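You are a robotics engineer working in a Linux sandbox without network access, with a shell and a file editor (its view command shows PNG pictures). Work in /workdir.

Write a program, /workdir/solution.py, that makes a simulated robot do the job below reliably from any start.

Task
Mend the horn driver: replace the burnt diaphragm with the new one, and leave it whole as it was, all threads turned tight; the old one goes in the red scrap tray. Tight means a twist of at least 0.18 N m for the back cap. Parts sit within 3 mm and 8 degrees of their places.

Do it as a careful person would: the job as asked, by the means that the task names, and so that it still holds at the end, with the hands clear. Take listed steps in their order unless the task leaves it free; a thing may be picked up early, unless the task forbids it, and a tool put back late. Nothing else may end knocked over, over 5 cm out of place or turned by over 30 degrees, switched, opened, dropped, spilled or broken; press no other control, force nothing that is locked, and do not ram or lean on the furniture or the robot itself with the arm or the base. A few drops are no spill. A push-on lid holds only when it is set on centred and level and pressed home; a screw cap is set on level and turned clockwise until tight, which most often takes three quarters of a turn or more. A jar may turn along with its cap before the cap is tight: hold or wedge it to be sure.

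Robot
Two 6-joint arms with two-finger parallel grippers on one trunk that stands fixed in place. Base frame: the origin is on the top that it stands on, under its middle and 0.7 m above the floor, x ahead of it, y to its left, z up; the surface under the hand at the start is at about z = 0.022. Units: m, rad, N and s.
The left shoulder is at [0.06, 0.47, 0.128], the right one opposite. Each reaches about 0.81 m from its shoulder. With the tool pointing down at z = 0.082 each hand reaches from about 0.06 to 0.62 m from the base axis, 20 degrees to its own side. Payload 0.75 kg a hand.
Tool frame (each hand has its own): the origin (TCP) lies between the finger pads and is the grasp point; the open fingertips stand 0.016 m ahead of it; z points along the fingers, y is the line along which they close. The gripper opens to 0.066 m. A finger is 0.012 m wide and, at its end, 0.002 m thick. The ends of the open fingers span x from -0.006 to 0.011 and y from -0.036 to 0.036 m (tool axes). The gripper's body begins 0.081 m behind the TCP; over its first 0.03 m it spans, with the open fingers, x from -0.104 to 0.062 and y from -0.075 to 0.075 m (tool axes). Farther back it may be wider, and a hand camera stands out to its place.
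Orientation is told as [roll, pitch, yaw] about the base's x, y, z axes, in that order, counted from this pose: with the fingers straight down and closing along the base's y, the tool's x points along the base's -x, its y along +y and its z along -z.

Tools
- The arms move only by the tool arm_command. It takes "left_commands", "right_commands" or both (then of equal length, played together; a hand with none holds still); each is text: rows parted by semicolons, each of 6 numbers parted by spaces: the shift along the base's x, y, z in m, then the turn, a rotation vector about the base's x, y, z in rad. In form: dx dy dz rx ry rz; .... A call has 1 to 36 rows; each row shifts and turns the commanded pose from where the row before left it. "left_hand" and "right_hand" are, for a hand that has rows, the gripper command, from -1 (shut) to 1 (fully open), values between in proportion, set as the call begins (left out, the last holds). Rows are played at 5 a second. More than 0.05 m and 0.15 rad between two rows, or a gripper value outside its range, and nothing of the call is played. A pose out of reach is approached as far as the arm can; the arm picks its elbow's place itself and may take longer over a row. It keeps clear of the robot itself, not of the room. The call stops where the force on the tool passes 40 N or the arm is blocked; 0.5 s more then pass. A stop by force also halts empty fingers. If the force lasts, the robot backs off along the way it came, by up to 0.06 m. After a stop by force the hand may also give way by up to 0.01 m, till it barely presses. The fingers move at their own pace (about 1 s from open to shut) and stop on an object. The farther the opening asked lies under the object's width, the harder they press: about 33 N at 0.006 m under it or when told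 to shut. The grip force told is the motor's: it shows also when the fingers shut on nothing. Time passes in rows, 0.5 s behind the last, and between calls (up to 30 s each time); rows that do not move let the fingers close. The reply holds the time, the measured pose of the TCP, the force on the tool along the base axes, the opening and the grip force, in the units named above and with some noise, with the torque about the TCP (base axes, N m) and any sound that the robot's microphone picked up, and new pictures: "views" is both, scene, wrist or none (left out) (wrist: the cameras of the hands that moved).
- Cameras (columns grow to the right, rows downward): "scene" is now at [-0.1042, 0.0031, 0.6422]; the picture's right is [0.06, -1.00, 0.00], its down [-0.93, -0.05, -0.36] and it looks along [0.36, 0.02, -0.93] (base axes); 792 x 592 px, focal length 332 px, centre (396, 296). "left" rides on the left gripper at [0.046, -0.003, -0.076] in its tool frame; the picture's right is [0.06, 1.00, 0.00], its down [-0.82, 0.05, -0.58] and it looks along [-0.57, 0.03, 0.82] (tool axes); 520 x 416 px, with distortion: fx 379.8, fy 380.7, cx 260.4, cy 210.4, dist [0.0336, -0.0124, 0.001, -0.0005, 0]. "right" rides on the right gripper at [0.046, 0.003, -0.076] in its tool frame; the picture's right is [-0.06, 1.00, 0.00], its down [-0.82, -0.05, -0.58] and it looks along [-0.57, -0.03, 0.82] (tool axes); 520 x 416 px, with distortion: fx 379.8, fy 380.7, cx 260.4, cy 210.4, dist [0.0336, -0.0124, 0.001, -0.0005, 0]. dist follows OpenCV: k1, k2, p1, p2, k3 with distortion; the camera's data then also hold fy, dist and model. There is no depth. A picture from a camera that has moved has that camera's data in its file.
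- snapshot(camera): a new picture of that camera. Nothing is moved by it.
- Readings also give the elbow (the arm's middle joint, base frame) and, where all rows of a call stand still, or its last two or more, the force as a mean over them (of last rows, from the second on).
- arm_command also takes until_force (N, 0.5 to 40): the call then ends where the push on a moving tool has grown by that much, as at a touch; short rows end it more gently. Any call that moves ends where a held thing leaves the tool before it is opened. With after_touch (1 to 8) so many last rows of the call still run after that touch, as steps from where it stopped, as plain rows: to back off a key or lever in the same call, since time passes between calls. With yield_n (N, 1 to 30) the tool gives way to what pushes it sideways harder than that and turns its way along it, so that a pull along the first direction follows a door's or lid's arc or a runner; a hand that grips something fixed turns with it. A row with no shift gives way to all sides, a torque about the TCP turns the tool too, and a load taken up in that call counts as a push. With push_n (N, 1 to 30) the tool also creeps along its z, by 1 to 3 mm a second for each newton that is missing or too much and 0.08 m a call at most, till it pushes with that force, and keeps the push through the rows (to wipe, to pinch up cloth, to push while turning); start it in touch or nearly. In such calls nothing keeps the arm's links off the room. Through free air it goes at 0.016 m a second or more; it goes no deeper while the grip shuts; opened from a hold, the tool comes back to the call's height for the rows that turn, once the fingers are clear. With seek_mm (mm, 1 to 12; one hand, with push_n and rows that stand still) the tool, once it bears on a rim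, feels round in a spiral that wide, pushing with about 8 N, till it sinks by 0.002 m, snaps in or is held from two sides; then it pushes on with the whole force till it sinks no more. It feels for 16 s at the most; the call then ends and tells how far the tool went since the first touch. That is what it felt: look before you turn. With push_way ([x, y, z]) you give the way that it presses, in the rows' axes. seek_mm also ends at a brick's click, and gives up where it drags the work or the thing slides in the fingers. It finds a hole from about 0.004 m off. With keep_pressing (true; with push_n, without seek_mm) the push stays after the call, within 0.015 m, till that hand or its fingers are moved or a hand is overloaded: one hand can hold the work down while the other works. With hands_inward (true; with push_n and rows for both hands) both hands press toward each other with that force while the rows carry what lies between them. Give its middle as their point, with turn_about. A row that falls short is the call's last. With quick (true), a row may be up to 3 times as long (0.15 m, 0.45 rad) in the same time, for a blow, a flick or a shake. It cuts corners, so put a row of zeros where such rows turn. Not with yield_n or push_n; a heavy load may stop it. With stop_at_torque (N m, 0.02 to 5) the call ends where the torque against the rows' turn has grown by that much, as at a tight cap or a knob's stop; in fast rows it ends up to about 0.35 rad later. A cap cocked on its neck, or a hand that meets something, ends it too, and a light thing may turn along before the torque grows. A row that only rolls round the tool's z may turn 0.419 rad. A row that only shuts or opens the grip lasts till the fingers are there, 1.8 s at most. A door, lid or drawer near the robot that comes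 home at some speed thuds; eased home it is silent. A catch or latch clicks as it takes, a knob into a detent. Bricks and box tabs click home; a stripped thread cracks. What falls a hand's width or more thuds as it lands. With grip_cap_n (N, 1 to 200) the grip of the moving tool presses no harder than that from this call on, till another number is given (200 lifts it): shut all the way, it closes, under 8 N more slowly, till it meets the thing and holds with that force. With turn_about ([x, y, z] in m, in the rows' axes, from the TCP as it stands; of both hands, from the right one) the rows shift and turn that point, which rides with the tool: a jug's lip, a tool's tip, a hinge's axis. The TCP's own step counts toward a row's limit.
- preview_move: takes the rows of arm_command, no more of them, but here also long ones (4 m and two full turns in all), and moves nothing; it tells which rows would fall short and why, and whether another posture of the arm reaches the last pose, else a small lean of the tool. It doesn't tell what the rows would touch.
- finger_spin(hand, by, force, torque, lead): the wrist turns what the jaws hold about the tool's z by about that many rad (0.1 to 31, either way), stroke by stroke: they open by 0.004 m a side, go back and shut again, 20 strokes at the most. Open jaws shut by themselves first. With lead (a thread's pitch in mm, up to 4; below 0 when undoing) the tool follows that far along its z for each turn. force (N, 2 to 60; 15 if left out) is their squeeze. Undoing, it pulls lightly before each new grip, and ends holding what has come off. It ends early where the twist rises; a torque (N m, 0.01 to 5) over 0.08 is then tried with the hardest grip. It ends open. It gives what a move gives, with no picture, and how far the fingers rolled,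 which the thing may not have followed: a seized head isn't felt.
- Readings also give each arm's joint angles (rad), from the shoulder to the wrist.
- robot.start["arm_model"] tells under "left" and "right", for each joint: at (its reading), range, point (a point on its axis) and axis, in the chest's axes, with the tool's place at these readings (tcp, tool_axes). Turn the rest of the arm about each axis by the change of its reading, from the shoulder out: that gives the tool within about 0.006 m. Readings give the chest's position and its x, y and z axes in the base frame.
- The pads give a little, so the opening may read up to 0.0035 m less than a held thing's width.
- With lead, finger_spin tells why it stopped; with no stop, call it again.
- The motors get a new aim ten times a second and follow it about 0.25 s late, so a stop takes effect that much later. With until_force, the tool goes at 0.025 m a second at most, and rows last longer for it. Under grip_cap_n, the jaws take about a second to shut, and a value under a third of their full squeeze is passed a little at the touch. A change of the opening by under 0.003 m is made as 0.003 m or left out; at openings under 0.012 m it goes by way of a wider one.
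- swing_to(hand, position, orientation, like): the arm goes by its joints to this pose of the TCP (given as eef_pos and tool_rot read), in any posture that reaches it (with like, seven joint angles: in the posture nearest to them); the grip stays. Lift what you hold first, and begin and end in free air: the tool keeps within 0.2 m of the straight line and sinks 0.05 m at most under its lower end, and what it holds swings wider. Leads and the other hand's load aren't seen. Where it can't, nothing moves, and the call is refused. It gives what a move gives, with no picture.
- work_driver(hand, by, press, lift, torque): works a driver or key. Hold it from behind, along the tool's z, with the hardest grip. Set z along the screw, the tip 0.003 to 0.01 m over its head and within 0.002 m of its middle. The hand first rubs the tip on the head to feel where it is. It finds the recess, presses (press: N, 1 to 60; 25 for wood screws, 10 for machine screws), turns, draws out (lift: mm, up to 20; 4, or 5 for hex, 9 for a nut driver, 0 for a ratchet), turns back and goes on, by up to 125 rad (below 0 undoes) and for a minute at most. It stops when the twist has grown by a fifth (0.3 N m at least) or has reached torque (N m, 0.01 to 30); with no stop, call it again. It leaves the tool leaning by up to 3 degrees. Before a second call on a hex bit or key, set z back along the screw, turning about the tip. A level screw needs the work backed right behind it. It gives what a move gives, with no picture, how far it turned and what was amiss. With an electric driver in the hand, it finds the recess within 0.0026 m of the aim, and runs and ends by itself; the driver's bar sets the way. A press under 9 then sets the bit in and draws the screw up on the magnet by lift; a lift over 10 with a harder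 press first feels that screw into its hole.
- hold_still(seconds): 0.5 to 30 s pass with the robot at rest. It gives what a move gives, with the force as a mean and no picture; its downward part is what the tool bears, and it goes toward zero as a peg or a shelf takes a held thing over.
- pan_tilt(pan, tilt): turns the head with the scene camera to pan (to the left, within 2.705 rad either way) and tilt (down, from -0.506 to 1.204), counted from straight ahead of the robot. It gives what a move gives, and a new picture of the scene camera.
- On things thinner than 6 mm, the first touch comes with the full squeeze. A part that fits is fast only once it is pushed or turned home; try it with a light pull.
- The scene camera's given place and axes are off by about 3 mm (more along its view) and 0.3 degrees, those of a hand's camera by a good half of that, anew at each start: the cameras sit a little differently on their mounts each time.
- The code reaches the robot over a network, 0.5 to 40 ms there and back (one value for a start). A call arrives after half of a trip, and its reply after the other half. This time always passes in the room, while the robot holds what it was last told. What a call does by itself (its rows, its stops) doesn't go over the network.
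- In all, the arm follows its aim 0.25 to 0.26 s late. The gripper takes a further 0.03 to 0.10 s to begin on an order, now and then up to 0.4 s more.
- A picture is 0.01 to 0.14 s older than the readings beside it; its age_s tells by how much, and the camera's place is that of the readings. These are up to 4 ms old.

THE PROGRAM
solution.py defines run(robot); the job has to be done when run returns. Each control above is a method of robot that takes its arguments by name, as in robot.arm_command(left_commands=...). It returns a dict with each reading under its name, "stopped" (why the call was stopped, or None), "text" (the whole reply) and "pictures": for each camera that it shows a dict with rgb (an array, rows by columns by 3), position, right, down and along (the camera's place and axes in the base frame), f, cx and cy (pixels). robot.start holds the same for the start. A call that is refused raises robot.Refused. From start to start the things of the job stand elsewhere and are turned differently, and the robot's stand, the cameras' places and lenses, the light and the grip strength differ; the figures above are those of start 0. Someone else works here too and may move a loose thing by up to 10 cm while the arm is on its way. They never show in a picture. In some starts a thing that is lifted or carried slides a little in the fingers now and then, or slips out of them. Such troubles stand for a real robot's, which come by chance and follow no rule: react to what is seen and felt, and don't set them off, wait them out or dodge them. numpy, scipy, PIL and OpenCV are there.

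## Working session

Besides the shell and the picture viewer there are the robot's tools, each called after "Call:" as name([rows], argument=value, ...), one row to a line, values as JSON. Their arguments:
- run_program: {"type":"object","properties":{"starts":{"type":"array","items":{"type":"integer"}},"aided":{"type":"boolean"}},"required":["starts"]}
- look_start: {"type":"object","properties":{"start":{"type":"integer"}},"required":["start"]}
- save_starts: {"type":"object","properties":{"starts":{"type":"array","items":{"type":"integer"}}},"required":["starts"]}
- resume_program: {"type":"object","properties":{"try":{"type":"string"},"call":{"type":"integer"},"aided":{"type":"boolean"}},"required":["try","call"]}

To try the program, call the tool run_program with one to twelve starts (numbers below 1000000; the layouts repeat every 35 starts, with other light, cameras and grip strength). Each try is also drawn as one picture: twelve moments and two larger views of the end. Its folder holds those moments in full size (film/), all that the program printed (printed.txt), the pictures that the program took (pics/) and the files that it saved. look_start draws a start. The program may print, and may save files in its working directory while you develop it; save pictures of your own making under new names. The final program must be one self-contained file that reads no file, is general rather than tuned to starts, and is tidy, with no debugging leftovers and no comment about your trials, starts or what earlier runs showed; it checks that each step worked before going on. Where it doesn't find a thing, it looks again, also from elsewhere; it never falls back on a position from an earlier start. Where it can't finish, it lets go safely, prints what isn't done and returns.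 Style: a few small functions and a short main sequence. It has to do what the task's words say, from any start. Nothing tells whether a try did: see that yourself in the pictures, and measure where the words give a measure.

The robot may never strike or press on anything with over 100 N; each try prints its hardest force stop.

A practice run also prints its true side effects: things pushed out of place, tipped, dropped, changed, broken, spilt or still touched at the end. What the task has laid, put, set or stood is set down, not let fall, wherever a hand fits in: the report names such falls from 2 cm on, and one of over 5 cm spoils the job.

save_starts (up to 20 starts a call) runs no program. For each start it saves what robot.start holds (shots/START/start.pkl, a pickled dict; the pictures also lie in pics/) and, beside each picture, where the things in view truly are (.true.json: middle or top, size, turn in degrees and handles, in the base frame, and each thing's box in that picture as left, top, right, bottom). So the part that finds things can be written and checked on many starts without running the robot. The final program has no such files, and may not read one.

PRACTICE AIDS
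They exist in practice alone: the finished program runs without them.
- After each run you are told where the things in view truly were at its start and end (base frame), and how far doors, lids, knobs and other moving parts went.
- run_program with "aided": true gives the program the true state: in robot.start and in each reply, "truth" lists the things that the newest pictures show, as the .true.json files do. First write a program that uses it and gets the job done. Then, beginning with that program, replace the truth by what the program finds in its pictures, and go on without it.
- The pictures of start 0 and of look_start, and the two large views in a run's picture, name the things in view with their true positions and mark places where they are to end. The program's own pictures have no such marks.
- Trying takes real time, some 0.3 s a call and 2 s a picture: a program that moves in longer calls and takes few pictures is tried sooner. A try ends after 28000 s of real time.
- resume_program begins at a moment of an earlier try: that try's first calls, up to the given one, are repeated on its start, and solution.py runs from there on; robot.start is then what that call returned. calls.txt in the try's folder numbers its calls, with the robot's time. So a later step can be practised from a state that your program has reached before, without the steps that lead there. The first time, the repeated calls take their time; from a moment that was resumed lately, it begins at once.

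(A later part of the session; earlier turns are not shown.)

```bash
cd /workdir; cat src/3_arm.py src/4_scene.py
```

```text
# ---------------------------------------------------------------- the arms

JOINTS = [0, 1, 3, 4, 5, 6]
FRICTION = np.array([1.5, 11, 4, 0.5, 1, 1]) / 1000         # how far each joint trails its aim, rad
SCATTER = np.array([0.3, 1.2, 0.7, 0.6, 0.6, 0.15]) / 1000  # error that moving a sticky joint brings, m
WEIGHTS = np.array([1, 1, 0.7, 0.06, 0.06, 0.03])           # what errors of shift and turn count for
OPEN = 0.066
STILL = np.zeros(6)


def split(twist, pace):
    count = int(min(32, 1 + max(norm(twist[:3]) / pace, norm(twist[3:]) / 0.13)))
    return [twist / count] * count


class Arm:
    """One arm. `reading` is the tool's pose by the motors, `pose` the same as corrected by its camera."""

    def __init__(self, robot, side):
        self.robot, self.side = robot, side
        self.model = robot.start["arm_model"][side]
        self.outward = 1 if side == "left" else -1
        self.aim = DOWN[:3, :3]
        self.offset, self.skew = np.zeros(3), np.eye(4)
        self.mount, self.mount_match = np.zeros(3), 0
        self.read(robot.start)

    def read(self, reply):
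        turn = Rotation.from_euler("xyz", reply[self.side + "_tool_rot"]).as_rotvec()
        self.reading = frame(reply[self.side + "_eef_pos"], turn) @ DOWN
        self.angles = np.array(reply[self.side + "_joint angles"])
        self.width = reply[self.side + "_gripper_width"]
        self.stopped = reply["stopped"]

    @property
    def pose(self):
        return placed(self.skew @ self.reading, self.reading[:3, 3] + self.offset)

    def correct(self, seen, true):
        """Learn the readings' error from a thing whose true pose is known."""
        pose = true @ inv(seen) @ self.pose
        self.offset, self.skew = pose[:3, 3] - self.reading[:3, 3], placed(pose @ inv(self.reading), 0)

    def twist_to(self, goal):
        return gap(placed(self.skew.T @ goal, goal[:3, 3] - self.offset), self.reading)

    def send(self, rows, opening=None, **options):
        if opening is not None:
            options[self.side + "_hand"] = 2 * opening / OPEN - 1
        options[self.side + "_commands"] = "; ".join(" ".join(f"{v:.5f}" for v in row) for row in rows)
        self.read(self.robot.arm_command(**options))
        for row in rows:
            self.aim = Rotation.from_rotvec(row[3:]).as_matrix() @ self.aim

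    def jacobian(self):
        pose, axes, points = np.eye(4), [], []
        for j in JOINTS:
            axes.append(pose[:3, :3] @ self.model["axis"][j])
            points.append(carried(pose, self.model["point"][j]))
            pose = frame(points[-1], axes[-1] * (self.angles[j] - self.model["at"][j])) @ frame(-points[-1]) @ pose
        return np.vstack([np.cross(axes, carried(pose, self.model["tcp"]) - points).T, np.transpose(axes)])

    def plan(self, goal):
        """Joint steps toward a pose, leaving out joints that would add more error than they take away."""
        effect, miss = WEIGHTS[:, None] * self.jacobian(), WEIGHTS * self.twist_to(goal)
        plans = [np.linalg.lstsq(effect * used, miss, rcond=None)[0] * used for used in product((0, 1), repeat=6)]
        return min(plans, key=lambda steps: norm(effect @ steps - miss) ** 2 + norm(SCATTER[steps != 0]) ** 2)

    def lead(self, steps):
        """How far the aim must run ahead before these joints follow."""
        return self.jacobian() @ (np.sign(steps) * FRICTION)

    def travel(self, goal):
        """A long straight move. Every move leaves the joints unstrained, so that they don't creep later."""
        twist = self.twist_to(goal)
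        self.send(split(twist, 0.025))
        self.send([-self.lead(np.linalg.solve(self.jacobian(), twist))])

    def move(self, goal, pace=0.005):
        """A short straight move with the joints' friction taken up."""
        steps = self.plan(goal)
        self.send([self.lead(steps), *split(self.jacobian() @ steps, pace), STILL, -self.lead(steps)])

    def settle(self, goal, tries=6):
        """Move, and correct by the readings for as long as that helps."""
        for _ in range(tries):
            if self.plan(goal)[:5].any() or abs(self.twist_to(goal)[5]) > 0.01:
                self.move(goal)

    def roll(self, angle, rise=0.0, pace=0.4, **options):
        """Turn about the wrist's own axis, anticlockwise as seen from above."""
        count = int(abs(angle) / pace) + 1
        self.send([np.r_[-self.aim[:, 2] * rise, -self.aim[:, 2] * angle] / count] * count + [STILL], **options)

    def grip(self, opening, force=200):
        self.send([STILL] * 4, opening, grip_cap_n=force)

    def yaw(self):
        return yaw_of(self.pose)

    def easy_yaw(self, pose):
        """The yaw at which the wrist is in the middle of its range."""
        x, y = pose[:2, 3] - self.model["point"][0][:2]
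        return np.arctan2(y, x)

    def lift(self, height):
        self.move(frame((0, 0, height)) @ self.pose)

    def go_over(self, goal, height):
        """Reach a pose from above, crossing the bench with the TCP at this height or higher."""
        height = max(height, goal[2, 3])
        if norm(gap(goal, self.pose)[:2]) > 0.02:
            if self.pose[2, 3] < height - 0.01:
                self.lift(height - self.pose[2, 3])
            self.travel(placed(goal, (*goal[:2, 3], height)))
        if norm(gap(goal, self.pose)[:3]) > 0.04:
            self.travel(frame((0, 0, 0.01)) @ goal)
        self.settle(goal, 3)

    def park(self):
        """Up and to the side, out of the head's view of the bench."""
        goal = upright(0.17, 0.26 * self.outward, 0.26, -self.outward * np.pi / 2) @ DOWN
        if norm(gap(goal, self.pose)[:3]) > 0.03:
            clear = 0.26 if self.pose[0, 3] > 0.28 else 0.15
            if self.pose[2, 3] < clear - 0.01:
                self.lift(clear - self.pose[2, 3])
            self.travel(goal)

    def look(self):
        """A wrist picture with the fingers masked; their outline tells how the camera sits on its mount."""
        view = View(self.robot.snapshot(camera=self.side)["pictures"][self.side])
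        if self.mount_match < 0.9 and self.width > OPEN - 0.001:
            edges = finger_edges(self.width)
            seen, match = fit(view, edges, slid_to_match(view, edges, self.reading, 0.007), [0.004] * 3 + [0] * 3, (10, 6, 3, 2))
            if match > self.mount_match:
                self.mount, self.mount_match = (inv(seen) @ self.reading)[:3, 3], match
        view.pose = self.pose @ frame(self.mount) @ inv(self.reading) @ view.pose
        for hull in finger_hulls(self.width):
            view.hide(carried(self.pose, hull))
        return view


# ---------------------------------------------------------------- the bench as the head sees it

CELL = 0.002
BENCH = np.stack(np.meshgrid(np.arange(-0.03, 0.33, CELL), np.arange(-0.36, 0.36, CELL), indexing="ij"), -1)
PATCH = np.stack(np.meshgrid(*[np.arange(-50, 51) * CELL] * 2, indexing="ij"), -1)


def plan_of(view, image, z):
    """A picture layer redrawn as a plan of the bench at one height."""
    return sample(image, view.pixels(np.dstack([BENCH, np.full(BENCH.shape[:2], z)])), 0)


def rim_score(plan, distance):
    """How far the plan is higher inside a shape than outside, along most of its rim."""
    bearing = np.arctan2(PATCH[..., 1], PATCH[..., 0])
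    scores = []
    for sector in np.arange(8) * np.pi / 4:
        rim = (abs(wrapped(bearing - sector)) < np.pi / 8) & (abs(distance) < 0.008) & (abs(distance) > 0.001)
        inner, outer = rim & (distance < 0), rim & (distance > 0)
        scores.append(cv2.filter2D(plan, -1, inner / inner.sum() - outer / outer.sum()))
    return np.sort(scores, axis=0)[:6].mean(0)


def find_box(view, layer, half, z):
    """Pose on the bench of the best rectangle of this colour and size."""
    plan, trials = plan_of(view, view.layers[layer], z), []
    for yaw in np.arange(-np.pi / 2, np.pi / 2, 0.15):
        score = rim_score(plan, (abs(PATCH @ upright(yaw=yaw)[:2, :2]) - half).max(-1))
        trials.append((score.max(), *BENCH.reshape(-1, 2)[score.argmax()], yaw))
    _, x, y, yaw = max(trials)
    return upright(x, y, 0, yaw)


def likely_places(view, part, count=3):
    """Where a loose part may lie, the likeliest first."""
    layer, sign = part.colour
    score = rim_score(sign * plan_of(view, view.layers[layer], part.height), norm(PATCH, axis=-1) - part.radius)
    for _ in range(count):
        place = BENCH.reshape(-1, 2)[score.argmax()]
        yield place, score.max()
        score[norm(BENCH - place, axis=-1) < 0.03] = -np.inf


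def bare_wood(view):
    """Plan of where the bench top shows its own colour."""
    colour = np.dstack([plan_of(view, gaussian_filter(view.rgb[..., k], 1.5), 0) for k in range(3)]) + 1e-3
    tint = colour / colour.sum(-1, keepdims=True)
    other = norm(tint - np.median(tint, axis=(0, 1)), axis=-1) > 0.035
    return cv2.morphologyEx(other.astype(np.uint8), cv2.MORPH_OPEN, np.ones((7, 7))) == 0
```

```bash
cd /workdir; cat src/5_job.py src/9_debug.py; cat dev/build.sh
```

```text
# ---------------------------------------------------------------- the job

PITCH = 0.002
STROKE = 5.2
CAP_FREE = CAP.seat + 0.006     # height of the cap's rim when its thread has run out
TIGHT = 0.25                    # twist to finish with, N m


def grip_pose(part, pose, yaw, above=0.0):
    side, height = part.grip
    return upright(*pose[:3, 3], yaw) @ frame((side, 0, height + above)) @ DOWN


class Job:
    def __init__(self, robot):
        self.robot = robot
        self.left, self.right = Arm(robot, "left"), Arm(robot, "right")
        self.driver = self.tray = self.wood = None
        self.stack = [BURNT, RING, CAP]     # what sits on the driver
        self.lying = {}                     # loose parts and their poses
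        self.held = None                    # pose of the part in hand, in the tool's frame

    def survey(self):
        """Clear the view and find the driver, the scrap tray and the free bench."""
        self.left.park()
        self.right.park()
        view = View(self.robot.pan_tilt(pan=0.0, tilt=1.2)["pictures"]["scene"])
        plate = find_box(view, BLUE, (0.05, 0.065), 0.0129)
        dot = max((0, np.pi), key=lambda a: sample(view.layers[RED], view.pixels(carried(plate @ upright(yaw=a), RED_DOT))).max())
        driver, match = fit(view, driver_edges(eye_in(view, plate @ upright(yaw=dot))), plate @ upright(yaw=dot), [0.005, 0.005, 0, 0, 0, 0.1], (3, 2))
        log('scene driver', ps(driver), match)
        self.driver, self.tray = driver, find_box(view, RED, (0.055, 0.055), 0.025)
        self.wood = bare_wood(view)
        return view

    def see_driver(self, arm, reach=0.004, tilt=0.003, holding=None):
        """Take a wrist picture and correct the arm's readings by the driver in it."""
        view = arm.look()
        shown = view.hidden.copy()
        if holding:
            view.hide(carried(arm.pose @ self.held, cylinder(holding.radius + 0.001, 0, holding.height - 0.014 * (holding is CAP))))
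        top = (0.031, 0.082) if CAP in self.stack else (0.025, 0.054 + 0.01 * len(self.stack))
        seen, match = fit_driver(view, self.driver, reach, top, tilt)
        if match < 0.5:
            raise Trouble("the driver is not where it was")
        arm.correct(seen, self.driver)
        view.pose, view.hidden = self.driver @ inv(seen) @ view.pose, shown
        return view

    def over_driver(self, arm):
        arm.go_over(self.driver @ upright(z=0.165, yaw=arm.easy_yaw(self.driver) - yaw_of(self.driver)) @ DOWN, 0.16)
        return self.see_driver(arm, 0.025, 0.1)

    def see(self, view, part, pose, reach=0.004, **slack):
        pose, match = fit_part(view, part, pose, reach, **slack)
        if match < 0.55:
            raise Trouble(f"the {part.name} is not where it should be")
        return pose

    def take_cap(self, arm, yaw, height):
        """Grip the cap on the driver's axis; tells the height of its rim."""
        height = self.see(self.see_driver(arm), CAP, self.driver @ upright(z=height))[2, 3]
        arm.settle(grip_pose(CAP, self.driver @ upright(z=height), yaw))
        arm.grip(0.03)
        return height

    def unscrew(self):
        arm = self.right
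        self.over_driver(arm)
        arm.roll(-STROKE / 2)
        yaw, height = arm.yaw(), CAP.seat
        arm.settle(grip_pose(CAP, self.driver @ upright(z=height), yaw, 0.025), 3)
        for _ in range(8):
            height = self.take_cap(arm, yaw, height)
            left = (CAP_FREE - height) / PITCH * 2 * np.pi + 2
            angle = min(left, STROKE)
            arm.roll(angle)
            arm.grip(OPEN)
            if left <= STROKE:
                arm.lift(0.02)
                arm.roll(STROKE / 2 - angle)
                return
            arm.roll(-angle)
        raise Trouble("the back cap does not come loose")

    def pick(self, part):
        """Grip a part and lift it clear; tells by which arm."""
        on_driver = part in self.stack
        pose = self.driver @ upright(z=CAP_FREE if part is CAP else part.seat) if on_driver else self.lying[part]
        arm = self.left if pose[1, 3] > self.driver[1, 3] + 0.07 else self.right
        yaw = arm.easy_yaw(pose)
        for above, reach in ((0.06, 0.025), (0.02, 0.005), (0, 0.003)):
            goal = grip_pose(part, pose, yaw, above)
            arm.go_over(goal, 0.15) if above else arm.settle(goal)
            if on_driver:
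                self.see(self.see_driver(arm, reach, 0.1 if above > 0.03 else 0.003), part, pose)
            else:
                pose = self.see(arm.look(), part, pose, reach, depth=0.01, tilt=0.04)
        arm.settle(grip_pose(part, pose, yaw))
        arm.grip(0.03, 200 if part is CAP else 15)
        if abs(arm.width - part.width) > 0.004:
            raise Trouble(f"missed the {part.name}")
        self.held = inv(arm.pose) @ pose
        arm.lift(PIN_TOP + 0.015 - pose[2, 3] if on_driver else 0.03)
        self.lying.pop(part, None)
        if on_driver:
            self.stack.remove(part)
        self.check_hold(arm, part, arm.look())
        return arm

    def check_hold(self, arm, part, view):
        self.held = inv(arm.pose) @ self.see(view, part, arm.pose @ self.held, 0.006, tilt=0.04)

    def carry(self, arm, part, place, yaw):
        """Bring the part's underside to a place, level, with the hand at this yaw."""
        turn = yaw + yaw_of(arm.pose @ self.held) - arm.yaw()
        goal = upright(*place, turn) @ inv(self.held)
        arm.go_over(goal, goal[2, 3] - place[2] + PIN_TOP + 0.018)

    def set_down(self, arm, part, place):
        yaw = arm.easy_yaw(frame(place))
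        self.carry(arm, part, place + (0, 0, 0.03), yaw)
        self.check_hold(arm, part, arm.look())
        pose = placed(arm.pose @ self.held, place)
        arm.move(frame((0, 0, -0.001)) @ pose @ inv(self.held))
        arm.grip(0.06)
        arm.lift(0.035)
        arm.grip(OPEN)
        self.lying[part] = self.see(arm.look(), part, pose, 0.01, depth=0.01, tilt=0.04)

    def set_aside(self, arm, part):
        free = self.wood.copy()
        for other, pose in self.lying.items():
            free &= norm(BENCH - pose[:2, 3], axis=-1) > other.radius
        room = np.minimum(distance_transform_edt(np.pad(free, 1))[1:-1, 1:-1] * CELL, 0.058)
        wish = self.driver[:2, 3] + (0.1, 0.03 * arm.outward)
        spot = BENCH.reshape(-1, 2)[(room - 0.1 * norm(BENCH - wish, axis=-1)).argmax()]
        log('spot', spot)
        self.set_down(arm, part, np.r_[spot, 0])

    def scrap(self, arm, part):
        self.set_down(arm, part, np.r_[self.tray[:2, 3], 0.004])
        arm.park()

    def seat(self, arm, part):
        """Line the part up over the neck, lower it and let go."""
        now = yaw_of(arm.pose @ self.held) - arm.yaw() + arm.easy_yaw(self.driver)
        turn = now + wrapped(yaw_of(self.driver) - now, part.period) if part.period else now
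        target = upright(*self.driver[:2, 3], CAP_FREE if part is CAP else part.seat, turn)

        def tool(z):
            return placed(target, (*target[:2, 3], z)) @ inv(self.held)

        arm.go_over(tool(0.1), 0.12)
        self.check_hold(arm, part, self.see_driver(arm, 0.025, 0.1, part))
        for _ in range(5):
            arm.settle(tool(PIN_TOP + 0.006))
            self.check_hold(arm, part, self.see_driver(arm, holding=part))
            miss = gap(tool(PIN_TOP + 0.006), arm.pose)
            log('   LINEUP', mm(gap(target, arm.pose @ self.held)))
            if norm(gap(target, arm.pose @ self.held)[:2]) < 0.0008 and abs(miss[5]) < 0.02:
                break
        arm.move(tool(target[2, 3] - 0.001), 0.003)
        self.check_hold(arm, part, self.see_driver(arm, holding=part))
        log('   DOWN', mm(gap(target, arm.pose @ self.held)))
        arm.grip(OPEN)
        self.stack.append(part)
        arm.lift(0.025)
        pose = self.see(self.see_driver(arm), part, target, tilt=0.05)
        log('   SEATED', mm(gap(target, pose)))
        if part is NEW:
            arm.park()

    def tighten(self):
        arm = self.right
        arm.roll(STROKE / 2)
        yaw, height = arm.yaw(), CAP_FREE
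        for _ in range(8):
            height = self.take_cap(arm, yaw, height)
            free = np.clip((height - CAP.seat) / PITCH * 2 * np.pi - 1.5, 0, STROKE)
            log('   CAP', height, free)
            if free > 0.3:
                arm.roll(-free, -free / (2 * np.pi) * PITCH)
            if free < STROKE - 1:
                for k in range(16):
                    arm.roll(-0.15, pace=0.06)
                    if abs(_S['rec'][-1][3]['right_moment'][2]) > 0.35: break
                arm.grip(OPEN); self.see(self.see_driver(arm), CAP, self.driver @ upright(z=CAP.seat))
                return
            arm.grip(OPEN)
            arm.roll(free)


def run(robot):
    job = Job(robot)
    try:
        view = job.survey()
        job.lying[NEW] = upright(*next(likely_places(view, NEW))[0], 0.005)
        job.unscrew()
        for part, put in ((CAP, job.set_aside), (RING, job.set_aside), (BURNT, job.scrap), (NEW, job.seat), (RING, job.seat), (CAP, job.seat)):
            put(job.pick(part), part)
        job.tighten()
        job.right.park()
    except Trouble as trouble:
        print("Not done:", trouble)


# ================================================================ debugging harness (not part of the final program)
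import pickle as _pk, time as _time
np.set_printoptions(suppress=True, linewidth=220, precision=4)
_S = dict(n=0, k=0, t=0, view=None, im=None, rec=[], truth={})
_f = None
def log(*a):
    global _f
    if _f is None: _f = open('log.txt', 'w')
    print(*a, file=_f, flush=True)
def mm(v): return '[' + ' '.join(f'{1e3*x:.1f}' for x in v) + ']'
def ps(T): return mm(T[:3, 3]) + ' tilt' + mm(T[:2, 2] * np.sign(T[2, 2])) + f' yaw {yaw_of(T):.3f}'
class _Robot:
    def __init__(s, r): s.r = r; s.start = r.start; s.Refused = r.Refused
    def __getattr__(s, name):
        def call(**kw):
            o = getattr(s.r, name)(**kw); _S['n'] += 1; _S['t'] = o.get('clock', _S['t'])
            _S['rec'].append((_S['n'], name, kw, {k: v for k, v in o.items() if k not in ('pictures', 'truth')}))
            extra = [t for t in o['text'].split('\n') if not t.startswith(('left_', 'right_', 'chest', 'head pan', 'clock', 'left joints', 'right joints', 'truth'))]
            if name == 'arm_command':
                h = 'left' if 'left_commands' in kw else 'right'
                rows = np.array([r.split() for r in kw[h + '_commands'].split(';')], float); z = (Rotation.from_euler('xyz', o[h + '_tool_rot']).as_matrix() @ DOWN[:3, :3])[:2, 2]
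                log(f"{_S['n']} {_S['t']:.0f}s {h[0]} d{mm(rows.sum(0))}", *[f'{k[-4:]}={v:.2f}' for k, v in kw.items() if 'commands' not in k], '->', mm(o[h + '_eef_pos']), mm(-z), o[h + '_tool_rot'][2],
                    'F', *o[h + '_contact_force'], 'Mz', o[h + '_moment'][2], 'w', o[h + '_gripper_width'], o[h + '_grip_force'], o['stopped'] or '', *extra)
            elif name != 'snapshot': log(_S['n'], name, kw, o['stopped'], *extra)
            if isinstance(o.get('truth'), list):
                for t in o['truth']:
                    if any(k in t['name'] for k in ('diaphragm', 'back cap', 'clamp', 'magnet')):
                        v = (t.get('centre'), t.get('yaw'), t.get('tilt'))
                        if _S['truth'].get(t['name']) != v: _S['truth'][t['name']] = v; log('      T', t['name'], *v)
            return o
        return call
_view_init = View.__init__
def _vi(self, picture):
    _view_init(self, picture); self.pic = picture; self.n = _S['n']; self.raw = picture['rgb']; self.drawn = None
View.__init__ = _vi
_fit = fit
def fit(view, edges, pose, slack, reaches=(8, 5, 3, 2)):
    out, q = _fit(view, edges, pose, slack, reaches)
    if view.drawn is None: view.drawn = np.ascontiguousarray((255 * (view.raw[:, :, ::-1] / 255) ** .7).astype(np.uint8))
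    at = edge_pixels(view, edges, out)[0]; hid = sample(view.hidden, at, 1) > 0
    for u, h in zip(np.round(at).astype(int), hid):
        if not h and 0 <= u[0] < view.drawn.shape[1] and 0 <= u[1] < view.drawn.shape[0]: view.drawn[u[1], u[0]] = (0, 255, 0)
    cv2.imwrite(f'fit{view.n:03d}.png', view.drawn)
    return out, q
_fp, _fd = fit_part, fit_driver
def fit_part(view, part, pose, *a, **k):
    out, q = _fp(view, part, pose, *a, **k); log(f'   {view.n} see {part.name} q {q:.2f}', ps(out), 'moved', mm(gap(out, pose)[:3]))
    _pk.dump((part.name, view.pic, view.pose, np.packbits(view.hidden), pose, a, k, out, q), open(f'see{view.n:03d}_{part.name[:3]}.pkl', 'wb')); return out, q
def fit_driver(view, pose, *a, **k):
    out, q = _fd(view, pose, *a, **k); log(f'   {view.n} see driver q {q:.2f}', ps(out), 'moved', mm(gap(out, pose)[:3]))
    _pk.dump(('driver', view.pic, view.pose, np.packbits(view.hidden), pose, a, k, out, q), open(f'see{view.n:03d}_dri.pkl', 'wb')); return out, q
def _trace(cls, name):
    f = getattr(cls, name)
    def g(self, *a, **k):
        log('##', name, *[getattr(x, 'name', getattr(x, 'side', '')) for x in a])
        try: return f(self, *a, **k)
        except Trouble as e: log('!! TROUBLE in', name, e); raise
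    setattr(cls, name, g)
if 'Job' in globals():
    for _n in ('survey', 'unscrew', 'pick', 'set_aside', 'scrap', 'seat', 'tighten', 'recover', 'let_go', 'search'):
        if hasattr(Job, _n): _trace(Job, _n)
_settle = Arm.settle
def _st(self, goal, tries=6):
    _settle(self, goal, tries); log('   miss', mm(gap(goal, self.pose)), 'at', mm(self.pose[:3, 3]))
Arm.settle = _st
_run = run
def run(robot):
    try: _run(_Robot(robot))
    finally: _pk.dump((robot.start['arm_model'], _S['rec']), open('rec.pkl', 'wb'))
cd /workdir; cat src/[1-5]_*.py src/9_debug.py > solution.py; python -c "import solution"
```

```bash
cd /workdir; sh dev/build.sh; ls runs
```

```text
003_start0
004_start0
005_start0
006_start0
007_start0
008_start0
009_start1
009_start3
009_start4
009_start8
010_start1
010_start3
010_start4
010_start8
011_start1
011_start3
012_start1
012_start8
```

Call:
run_program(starts=[0,3,8], aided=true)

```text
start 0: the program ran to its end; ended at 180 s after 117 calls; force stops 0; side effects: hd ring is still touched; picture: runs/013_start0/film.png
truly, at the start (base frame, m): new diaphragm middle [0.179, 0.133, 0.01], turned -109.0 degrees; back cap middle [0.14, -0.05, 0.067], turned -90.0 degrees; scrap top [0.091, -0.221, 0.004], turned -114.0 degrees; radio volume knob middle [0.341, 0.11, 0.106], turned to 0.0 degrees (shut 0.0, open 270.0); radio tuning knob middle [0.341, 0.133, 0.106], turned to 0.0 degrees (shut 0.0, open 270.0); radio tone knob middle [0.341, 0.156, 0.106], turned to 0.0 degrees (shut 0.0, open 270.0); amplifier board middle [0.356, -0.003, 0.066], turned -90.0 degrees; blue amplifier lead middle [0.401, 0.009, 0.054]; three-inch woofer middle [0.399, -0.056, 0.067], turned -78.0 degrees; subwoofer cabinet middle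 [0.407, -0.373, 0.109], turned -54.0 degrees; small transformer middle [0.468, -0.007, 0.063], turned -132.0 degrees; terminal tag middle [0.364, -0.082, 0.051], turned -40.0 degrees; square speaker box middle [0.405, -0.047, 0.026], turned -90.0 degrees; short cream wire middle [0.409, -0.099, 0.051], turned -90.0 degrees; red crocodile clip middle [0.482, -0.046, 0.053], turned 118.0 degrees; portable radio middle [0.365, 0.196, 0.057], turned -90.0 degrees
truly, at the end (base frame, m): new diaphragm middle [0.179, 0.133, 0.01], turned -109.0 degrees; clamp ring middle [0.14, -0.051, 0.085], turned -91.0 degrees; back cap middle [0.259, -0.089, 0.023], turned 108.0 degrees; burnt diaphragm middle [0.14, -0.05, 0.059], turned -90.0 degrees; scrap top [0.091, -0.221, 0.004], turned -114.0 degrees; horn driver magnet middle [0.14, -0.05, 0.036], turned -90.0 degrees; red scrap tray middle [0.091, -0.221, 0.013], turned -114.0 degrees; right bench drawer middle [0.125, -0.12, -0.103], slid to 0.0 (shut 0.0, open 0.28); amplifier board middle [0.356, -0.003, 0.066], turned -90.0 degrees; terminal tag middle [0.364, -0.082, 0.051], turned -40.0 degrees; white parts tray middle [0.158, 0.181, 0.007], turned -109.0 degrees; radio tone knob middle [0.341, 0.156, 0.106], turned to 0.0 degrees (shut 0.0, open 270.0); radio volume knob middle [0.341, 0.11, 0.106], turned to 0.0 degrees (shut 0.0, open 270.0); three-inch woofer middle [0.399, -0.056, 0.067], turned -78.0 degrees; radio tuning knob middle [0.341, 0.133, 0.106], turned to 0.0 degrees (shut 0.0, open 270.0); blue amplifier lead middle [0.401, 0.009, 0.054]
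truly, parts that move: radio volume knob turns from 0 (shut) to 270 (open) degrees: 0 at the start, 0 to 0 on the way, 0 at the end; radio tuning knob turns from 0 (shut) to 270 (open) degrees: 0 at the start, 0 to 0 on the way, 0 at the end; radio tone knob turns from 0 (shut) to 270 (open) degrees: 0 at the start, 0 to 0 on the way, 0 at the end; right bench drawer slides from 0 (shut) to 280 (open) mm: 0 at the start, 0 to 0 on the way, 0 at the end
Not done: the clamp ring is not where it should be

start 3: the program ran to its end; ended at 233 s after 157 calls; force stops 0; side effects: none; picture: runs/013_start3/film.png
truly, at the start (base frame, m): new diaphragm middle [0.123, 0.143, 0.01], turned -88.0 degrees; back cap middle [0.14, -0.05, 0.067], turned -90.0 degrees; scrap top [0.107, -0.221, 0.004], turned -121.0 degrees; radio volume knob middle [0.341, 0.11, 0.106], turned to 0.0 degrees (shut 0.0, open 270.0); amplifier board middle [0.356, -0.003, 0.066], turned -90.0 degrees; radio tuning knob middle [0.341, 0.133, 0.106], turned to 0.0 degrees (shut 0.0, open 270.0); radio tone knob middle [0.341, 0.156, 0.106], turned to 0.0 degrees (shut 0.0, open 270.0); three-inch woofer middle [0.399, -0.056, 0.067], turned -78.0 degrees; blue amplifier lead middle [0.401, 0.009, 0.054]; terminal tag middle [0.364, -0.082, 0.051], turned -40.0 degrees; square speaker box middle [0.405, -0.047, 0.026], turned -90.0 degrees; short cream wire middle [0.409, -0.099, 0.051], turned -90.0 degrees; small transformer middle [0.468, -0.007, 0.063], turned -132.0 degrees; subwoofer cabinet middle [0.407, -0.373, 0.109], turned -54.0 degrees; horn driver magnet middle [0.14, -0.05, 0.036], turned -90.0 degrees; red crocodile clip middle [0.482, -0.046, 0.053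], turned 118.0 degrees
truly, at the end (base frame, m): new diaphragm middle [0.123, 0.143, 0.01], turned -88.0 degrees; clamp ring middle [0.257, 0.0, 0.005], turned -103.0 degrees; back cap middle [0.258, -0.093, 0.023], turned 137.0 degrees; burnt diaphragm middle [0.107, -0.219, 0.009], turned -89.0 degrees; scrap top [0.108, -0.221, 0.004], turned -121.0 degrees; red scrap tray middle [0.108, -0.221, 0.013], turned -121.0 degrees; horn driver magnet middle [0.14, -0.05, 0.036], turned -90.0 degrees; right bench drawer middle [0.125, -0.12, -0.103], slid to 0.0 (shut 0.0, open 0.28); pink repair ticket middle [0.29, -0.338, 0.001], its own corners [[0.301, -0.302, 0.0], [0.253, -0.337, 0.0], [0.279, -0.374, 0.0], [0.327, -0.339, 0.0]], 100% lying open; radio tone knob middle [0.341, 0.156, 0.106], turned to 0.0 degrees (shut 0.0, open 270.0); radio tuning knob middle [0.341, 0.133, 0.106], turned to 0.0 degrees (shut 0.0, open 270.0); radio volume knob middle [0.341, 0.11, 0.106], turned to 0.0 degrees (shut 0.0, open 270.0); white parts tray middle [0.087, 0.18, 0.007], turned -88.0 degrees; terminal tag middle [0.364, -0.082, 0.051], turned -40.0 degrees; portable radio middle [0.365, 0.196, 0.057], turned -90.0 degrees; black speaker wire middle [0.409, -0.242, 0.024]
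truly, parts that move: radio volume knob turns from 0 (shut) to 270 (open) degrees: 0 at the start, 0 to 0 on the way, 0 at the end; radio tuning knob turns from 0 (shut) to 270 (open) degrees: 0 at the start, 0 to 0 on the way, 0 at the end; radio tone knob turns from 0 (shut) to 270 (open) degrees: 0 at the start, 0 to 0 on the way, 0 at the end; right bench drawer slides from 0 (shut) to 280 (open) mm: 0 at the start, 0 to 0 on the way, 0 at the end
Not done: the burnt diaphragm is not where it should be

start 8: the program ran to its end; ended at 229 s after 150 calls; force stops 0; side effects: none; picture: runs/013_start8/film.png
truly, at the start (base frame, m): new diaphragm middle [0.117, 0.171, 0.01], turned -115.0 degrees; back cap middle [0.14, 0.0, 0.067], turned -90.0 degrees; scrap top [0.138, -0.203, 0.004], turned -72.0 degrees; radio volume knob middle [0.341, 0.16, 0.106], turned to 0.0 degrees (shut 0.0, open 270.0); radio tuning knob middle [0.341, 0.183, 0.106], turned to 0.0 degrees (shut 0.0, open 270.0); radio tone knob middle [0.341, 0.206, 0.106], turned to 0.0 degrees (shut 0.0, open 270.0); radio mode slider middle [0.34, 0.245, 0.104], slid to 0.0 (shut 0.0, open 0.012); amplifier board middle [0.356, 0.047, 0.066], turned -90.0 degrees; blue amplifier lead middle [0.401, 0.059, 0.054]; portable radio middle [0.365, 0.246, 0.057], turned -90.0 degrees; three-inch woofer middle [0.399, -0.006, 0.067], turned -78.0 degrees; blue cable hank middle [0.433, 0.306, 0.062], turned -90.0 degrees; small transformer middle [0.468, 0.043, 0.063], turned -132.0 degrees; terminal tag middle [0.364, -0.032, 0.051], turned -40.0 degrees; subwoofer cabinet middle [0.407, -0.323, 0.109], turned -54.0 degrees; square speaker box middle [0.405, 0.003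, 0.026], turned -90.0 degrees
truly, at the end (base frame, m): new diaphragm middle [0.117, 0.171, 0.01], turned -115.0 degrees; clamp ring middle [0.257, 0.047, 0.005], turned -108.0 degrees; back cap middle [0.256, -0.041, 0.023], turned 3.0 degrees; burnt diaphragm middle [0.138, -0.199, 0.009], turned -97.0 degrees; scrap top [0.138, -0.203, 0.004], turned -72.0 degrees; red scrap tray middle [0.138, -0.203, 0.013], turned -72.0 degrees; pink repair ticket middle [0.29, -0.288, 0.001], its own corners [[0.301, -0.252, 0.0], [0.252, -0.287, 0.0], [0.279, -0.324, 0.0], [0.327, -0.289, 0.0]], 100% lying open; horn driver magnet middle [0.141, -0.001, 0.036], turned -91.0 degrees; right bench drawer middle [0.125, -0.07, -0.103], slid to 0.0 (shut 0.0, open 0.28); radio mode slider middle [0.34, 0.245, 0.104], slid to 0.0 (shut 0.0, open 0.012); radio tone knob middle [0.341, 0.206, 0.106], turned to 0.0 degrees (shut 0.0, open 270.0); radio tuning knob middle [0.341, 0.183, 0.106], turned to 0.0 degrees (shut 0.0, open 270.0); radio volume knob middle [0.341, 0.16, 0.106], turned to 0.0 degrees (shut 0.0, open 270.0); white parts tray middle [0.101, 0.22, 0.007], turned -115.0 degrees; black speaker wire middle [0.409, -0.192, 0.024]; red speaker wire middle [0.409, -0.196, 0.024]
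truly, parts that move: radio volume knob turns from 0 (shut) to 270 (open) degrees: 0 at the start, 0 to 0 on the way, 0 at the end; radio tuning knob turns from 0 (shut) to 270 (open) degrees: 0 at the start, 0 to 0 on the way, 0 at the end; radio tone knob turns from 0 (shut) to 270 (open) degrees: 0 at the start, 0 to 0 on the way, 0 at the end; radio mode slider slides from 0 (shut) to 12 (open) mm: 0 at the start, 0 to 0 on the way, 0 at the end; right bench drawer slides from 0 (shut) to 280 (open) mm: 0 at the start, 0 to 0 on the way, 0 at the end
Not done: the burnt diaphragm is not where it should be
```

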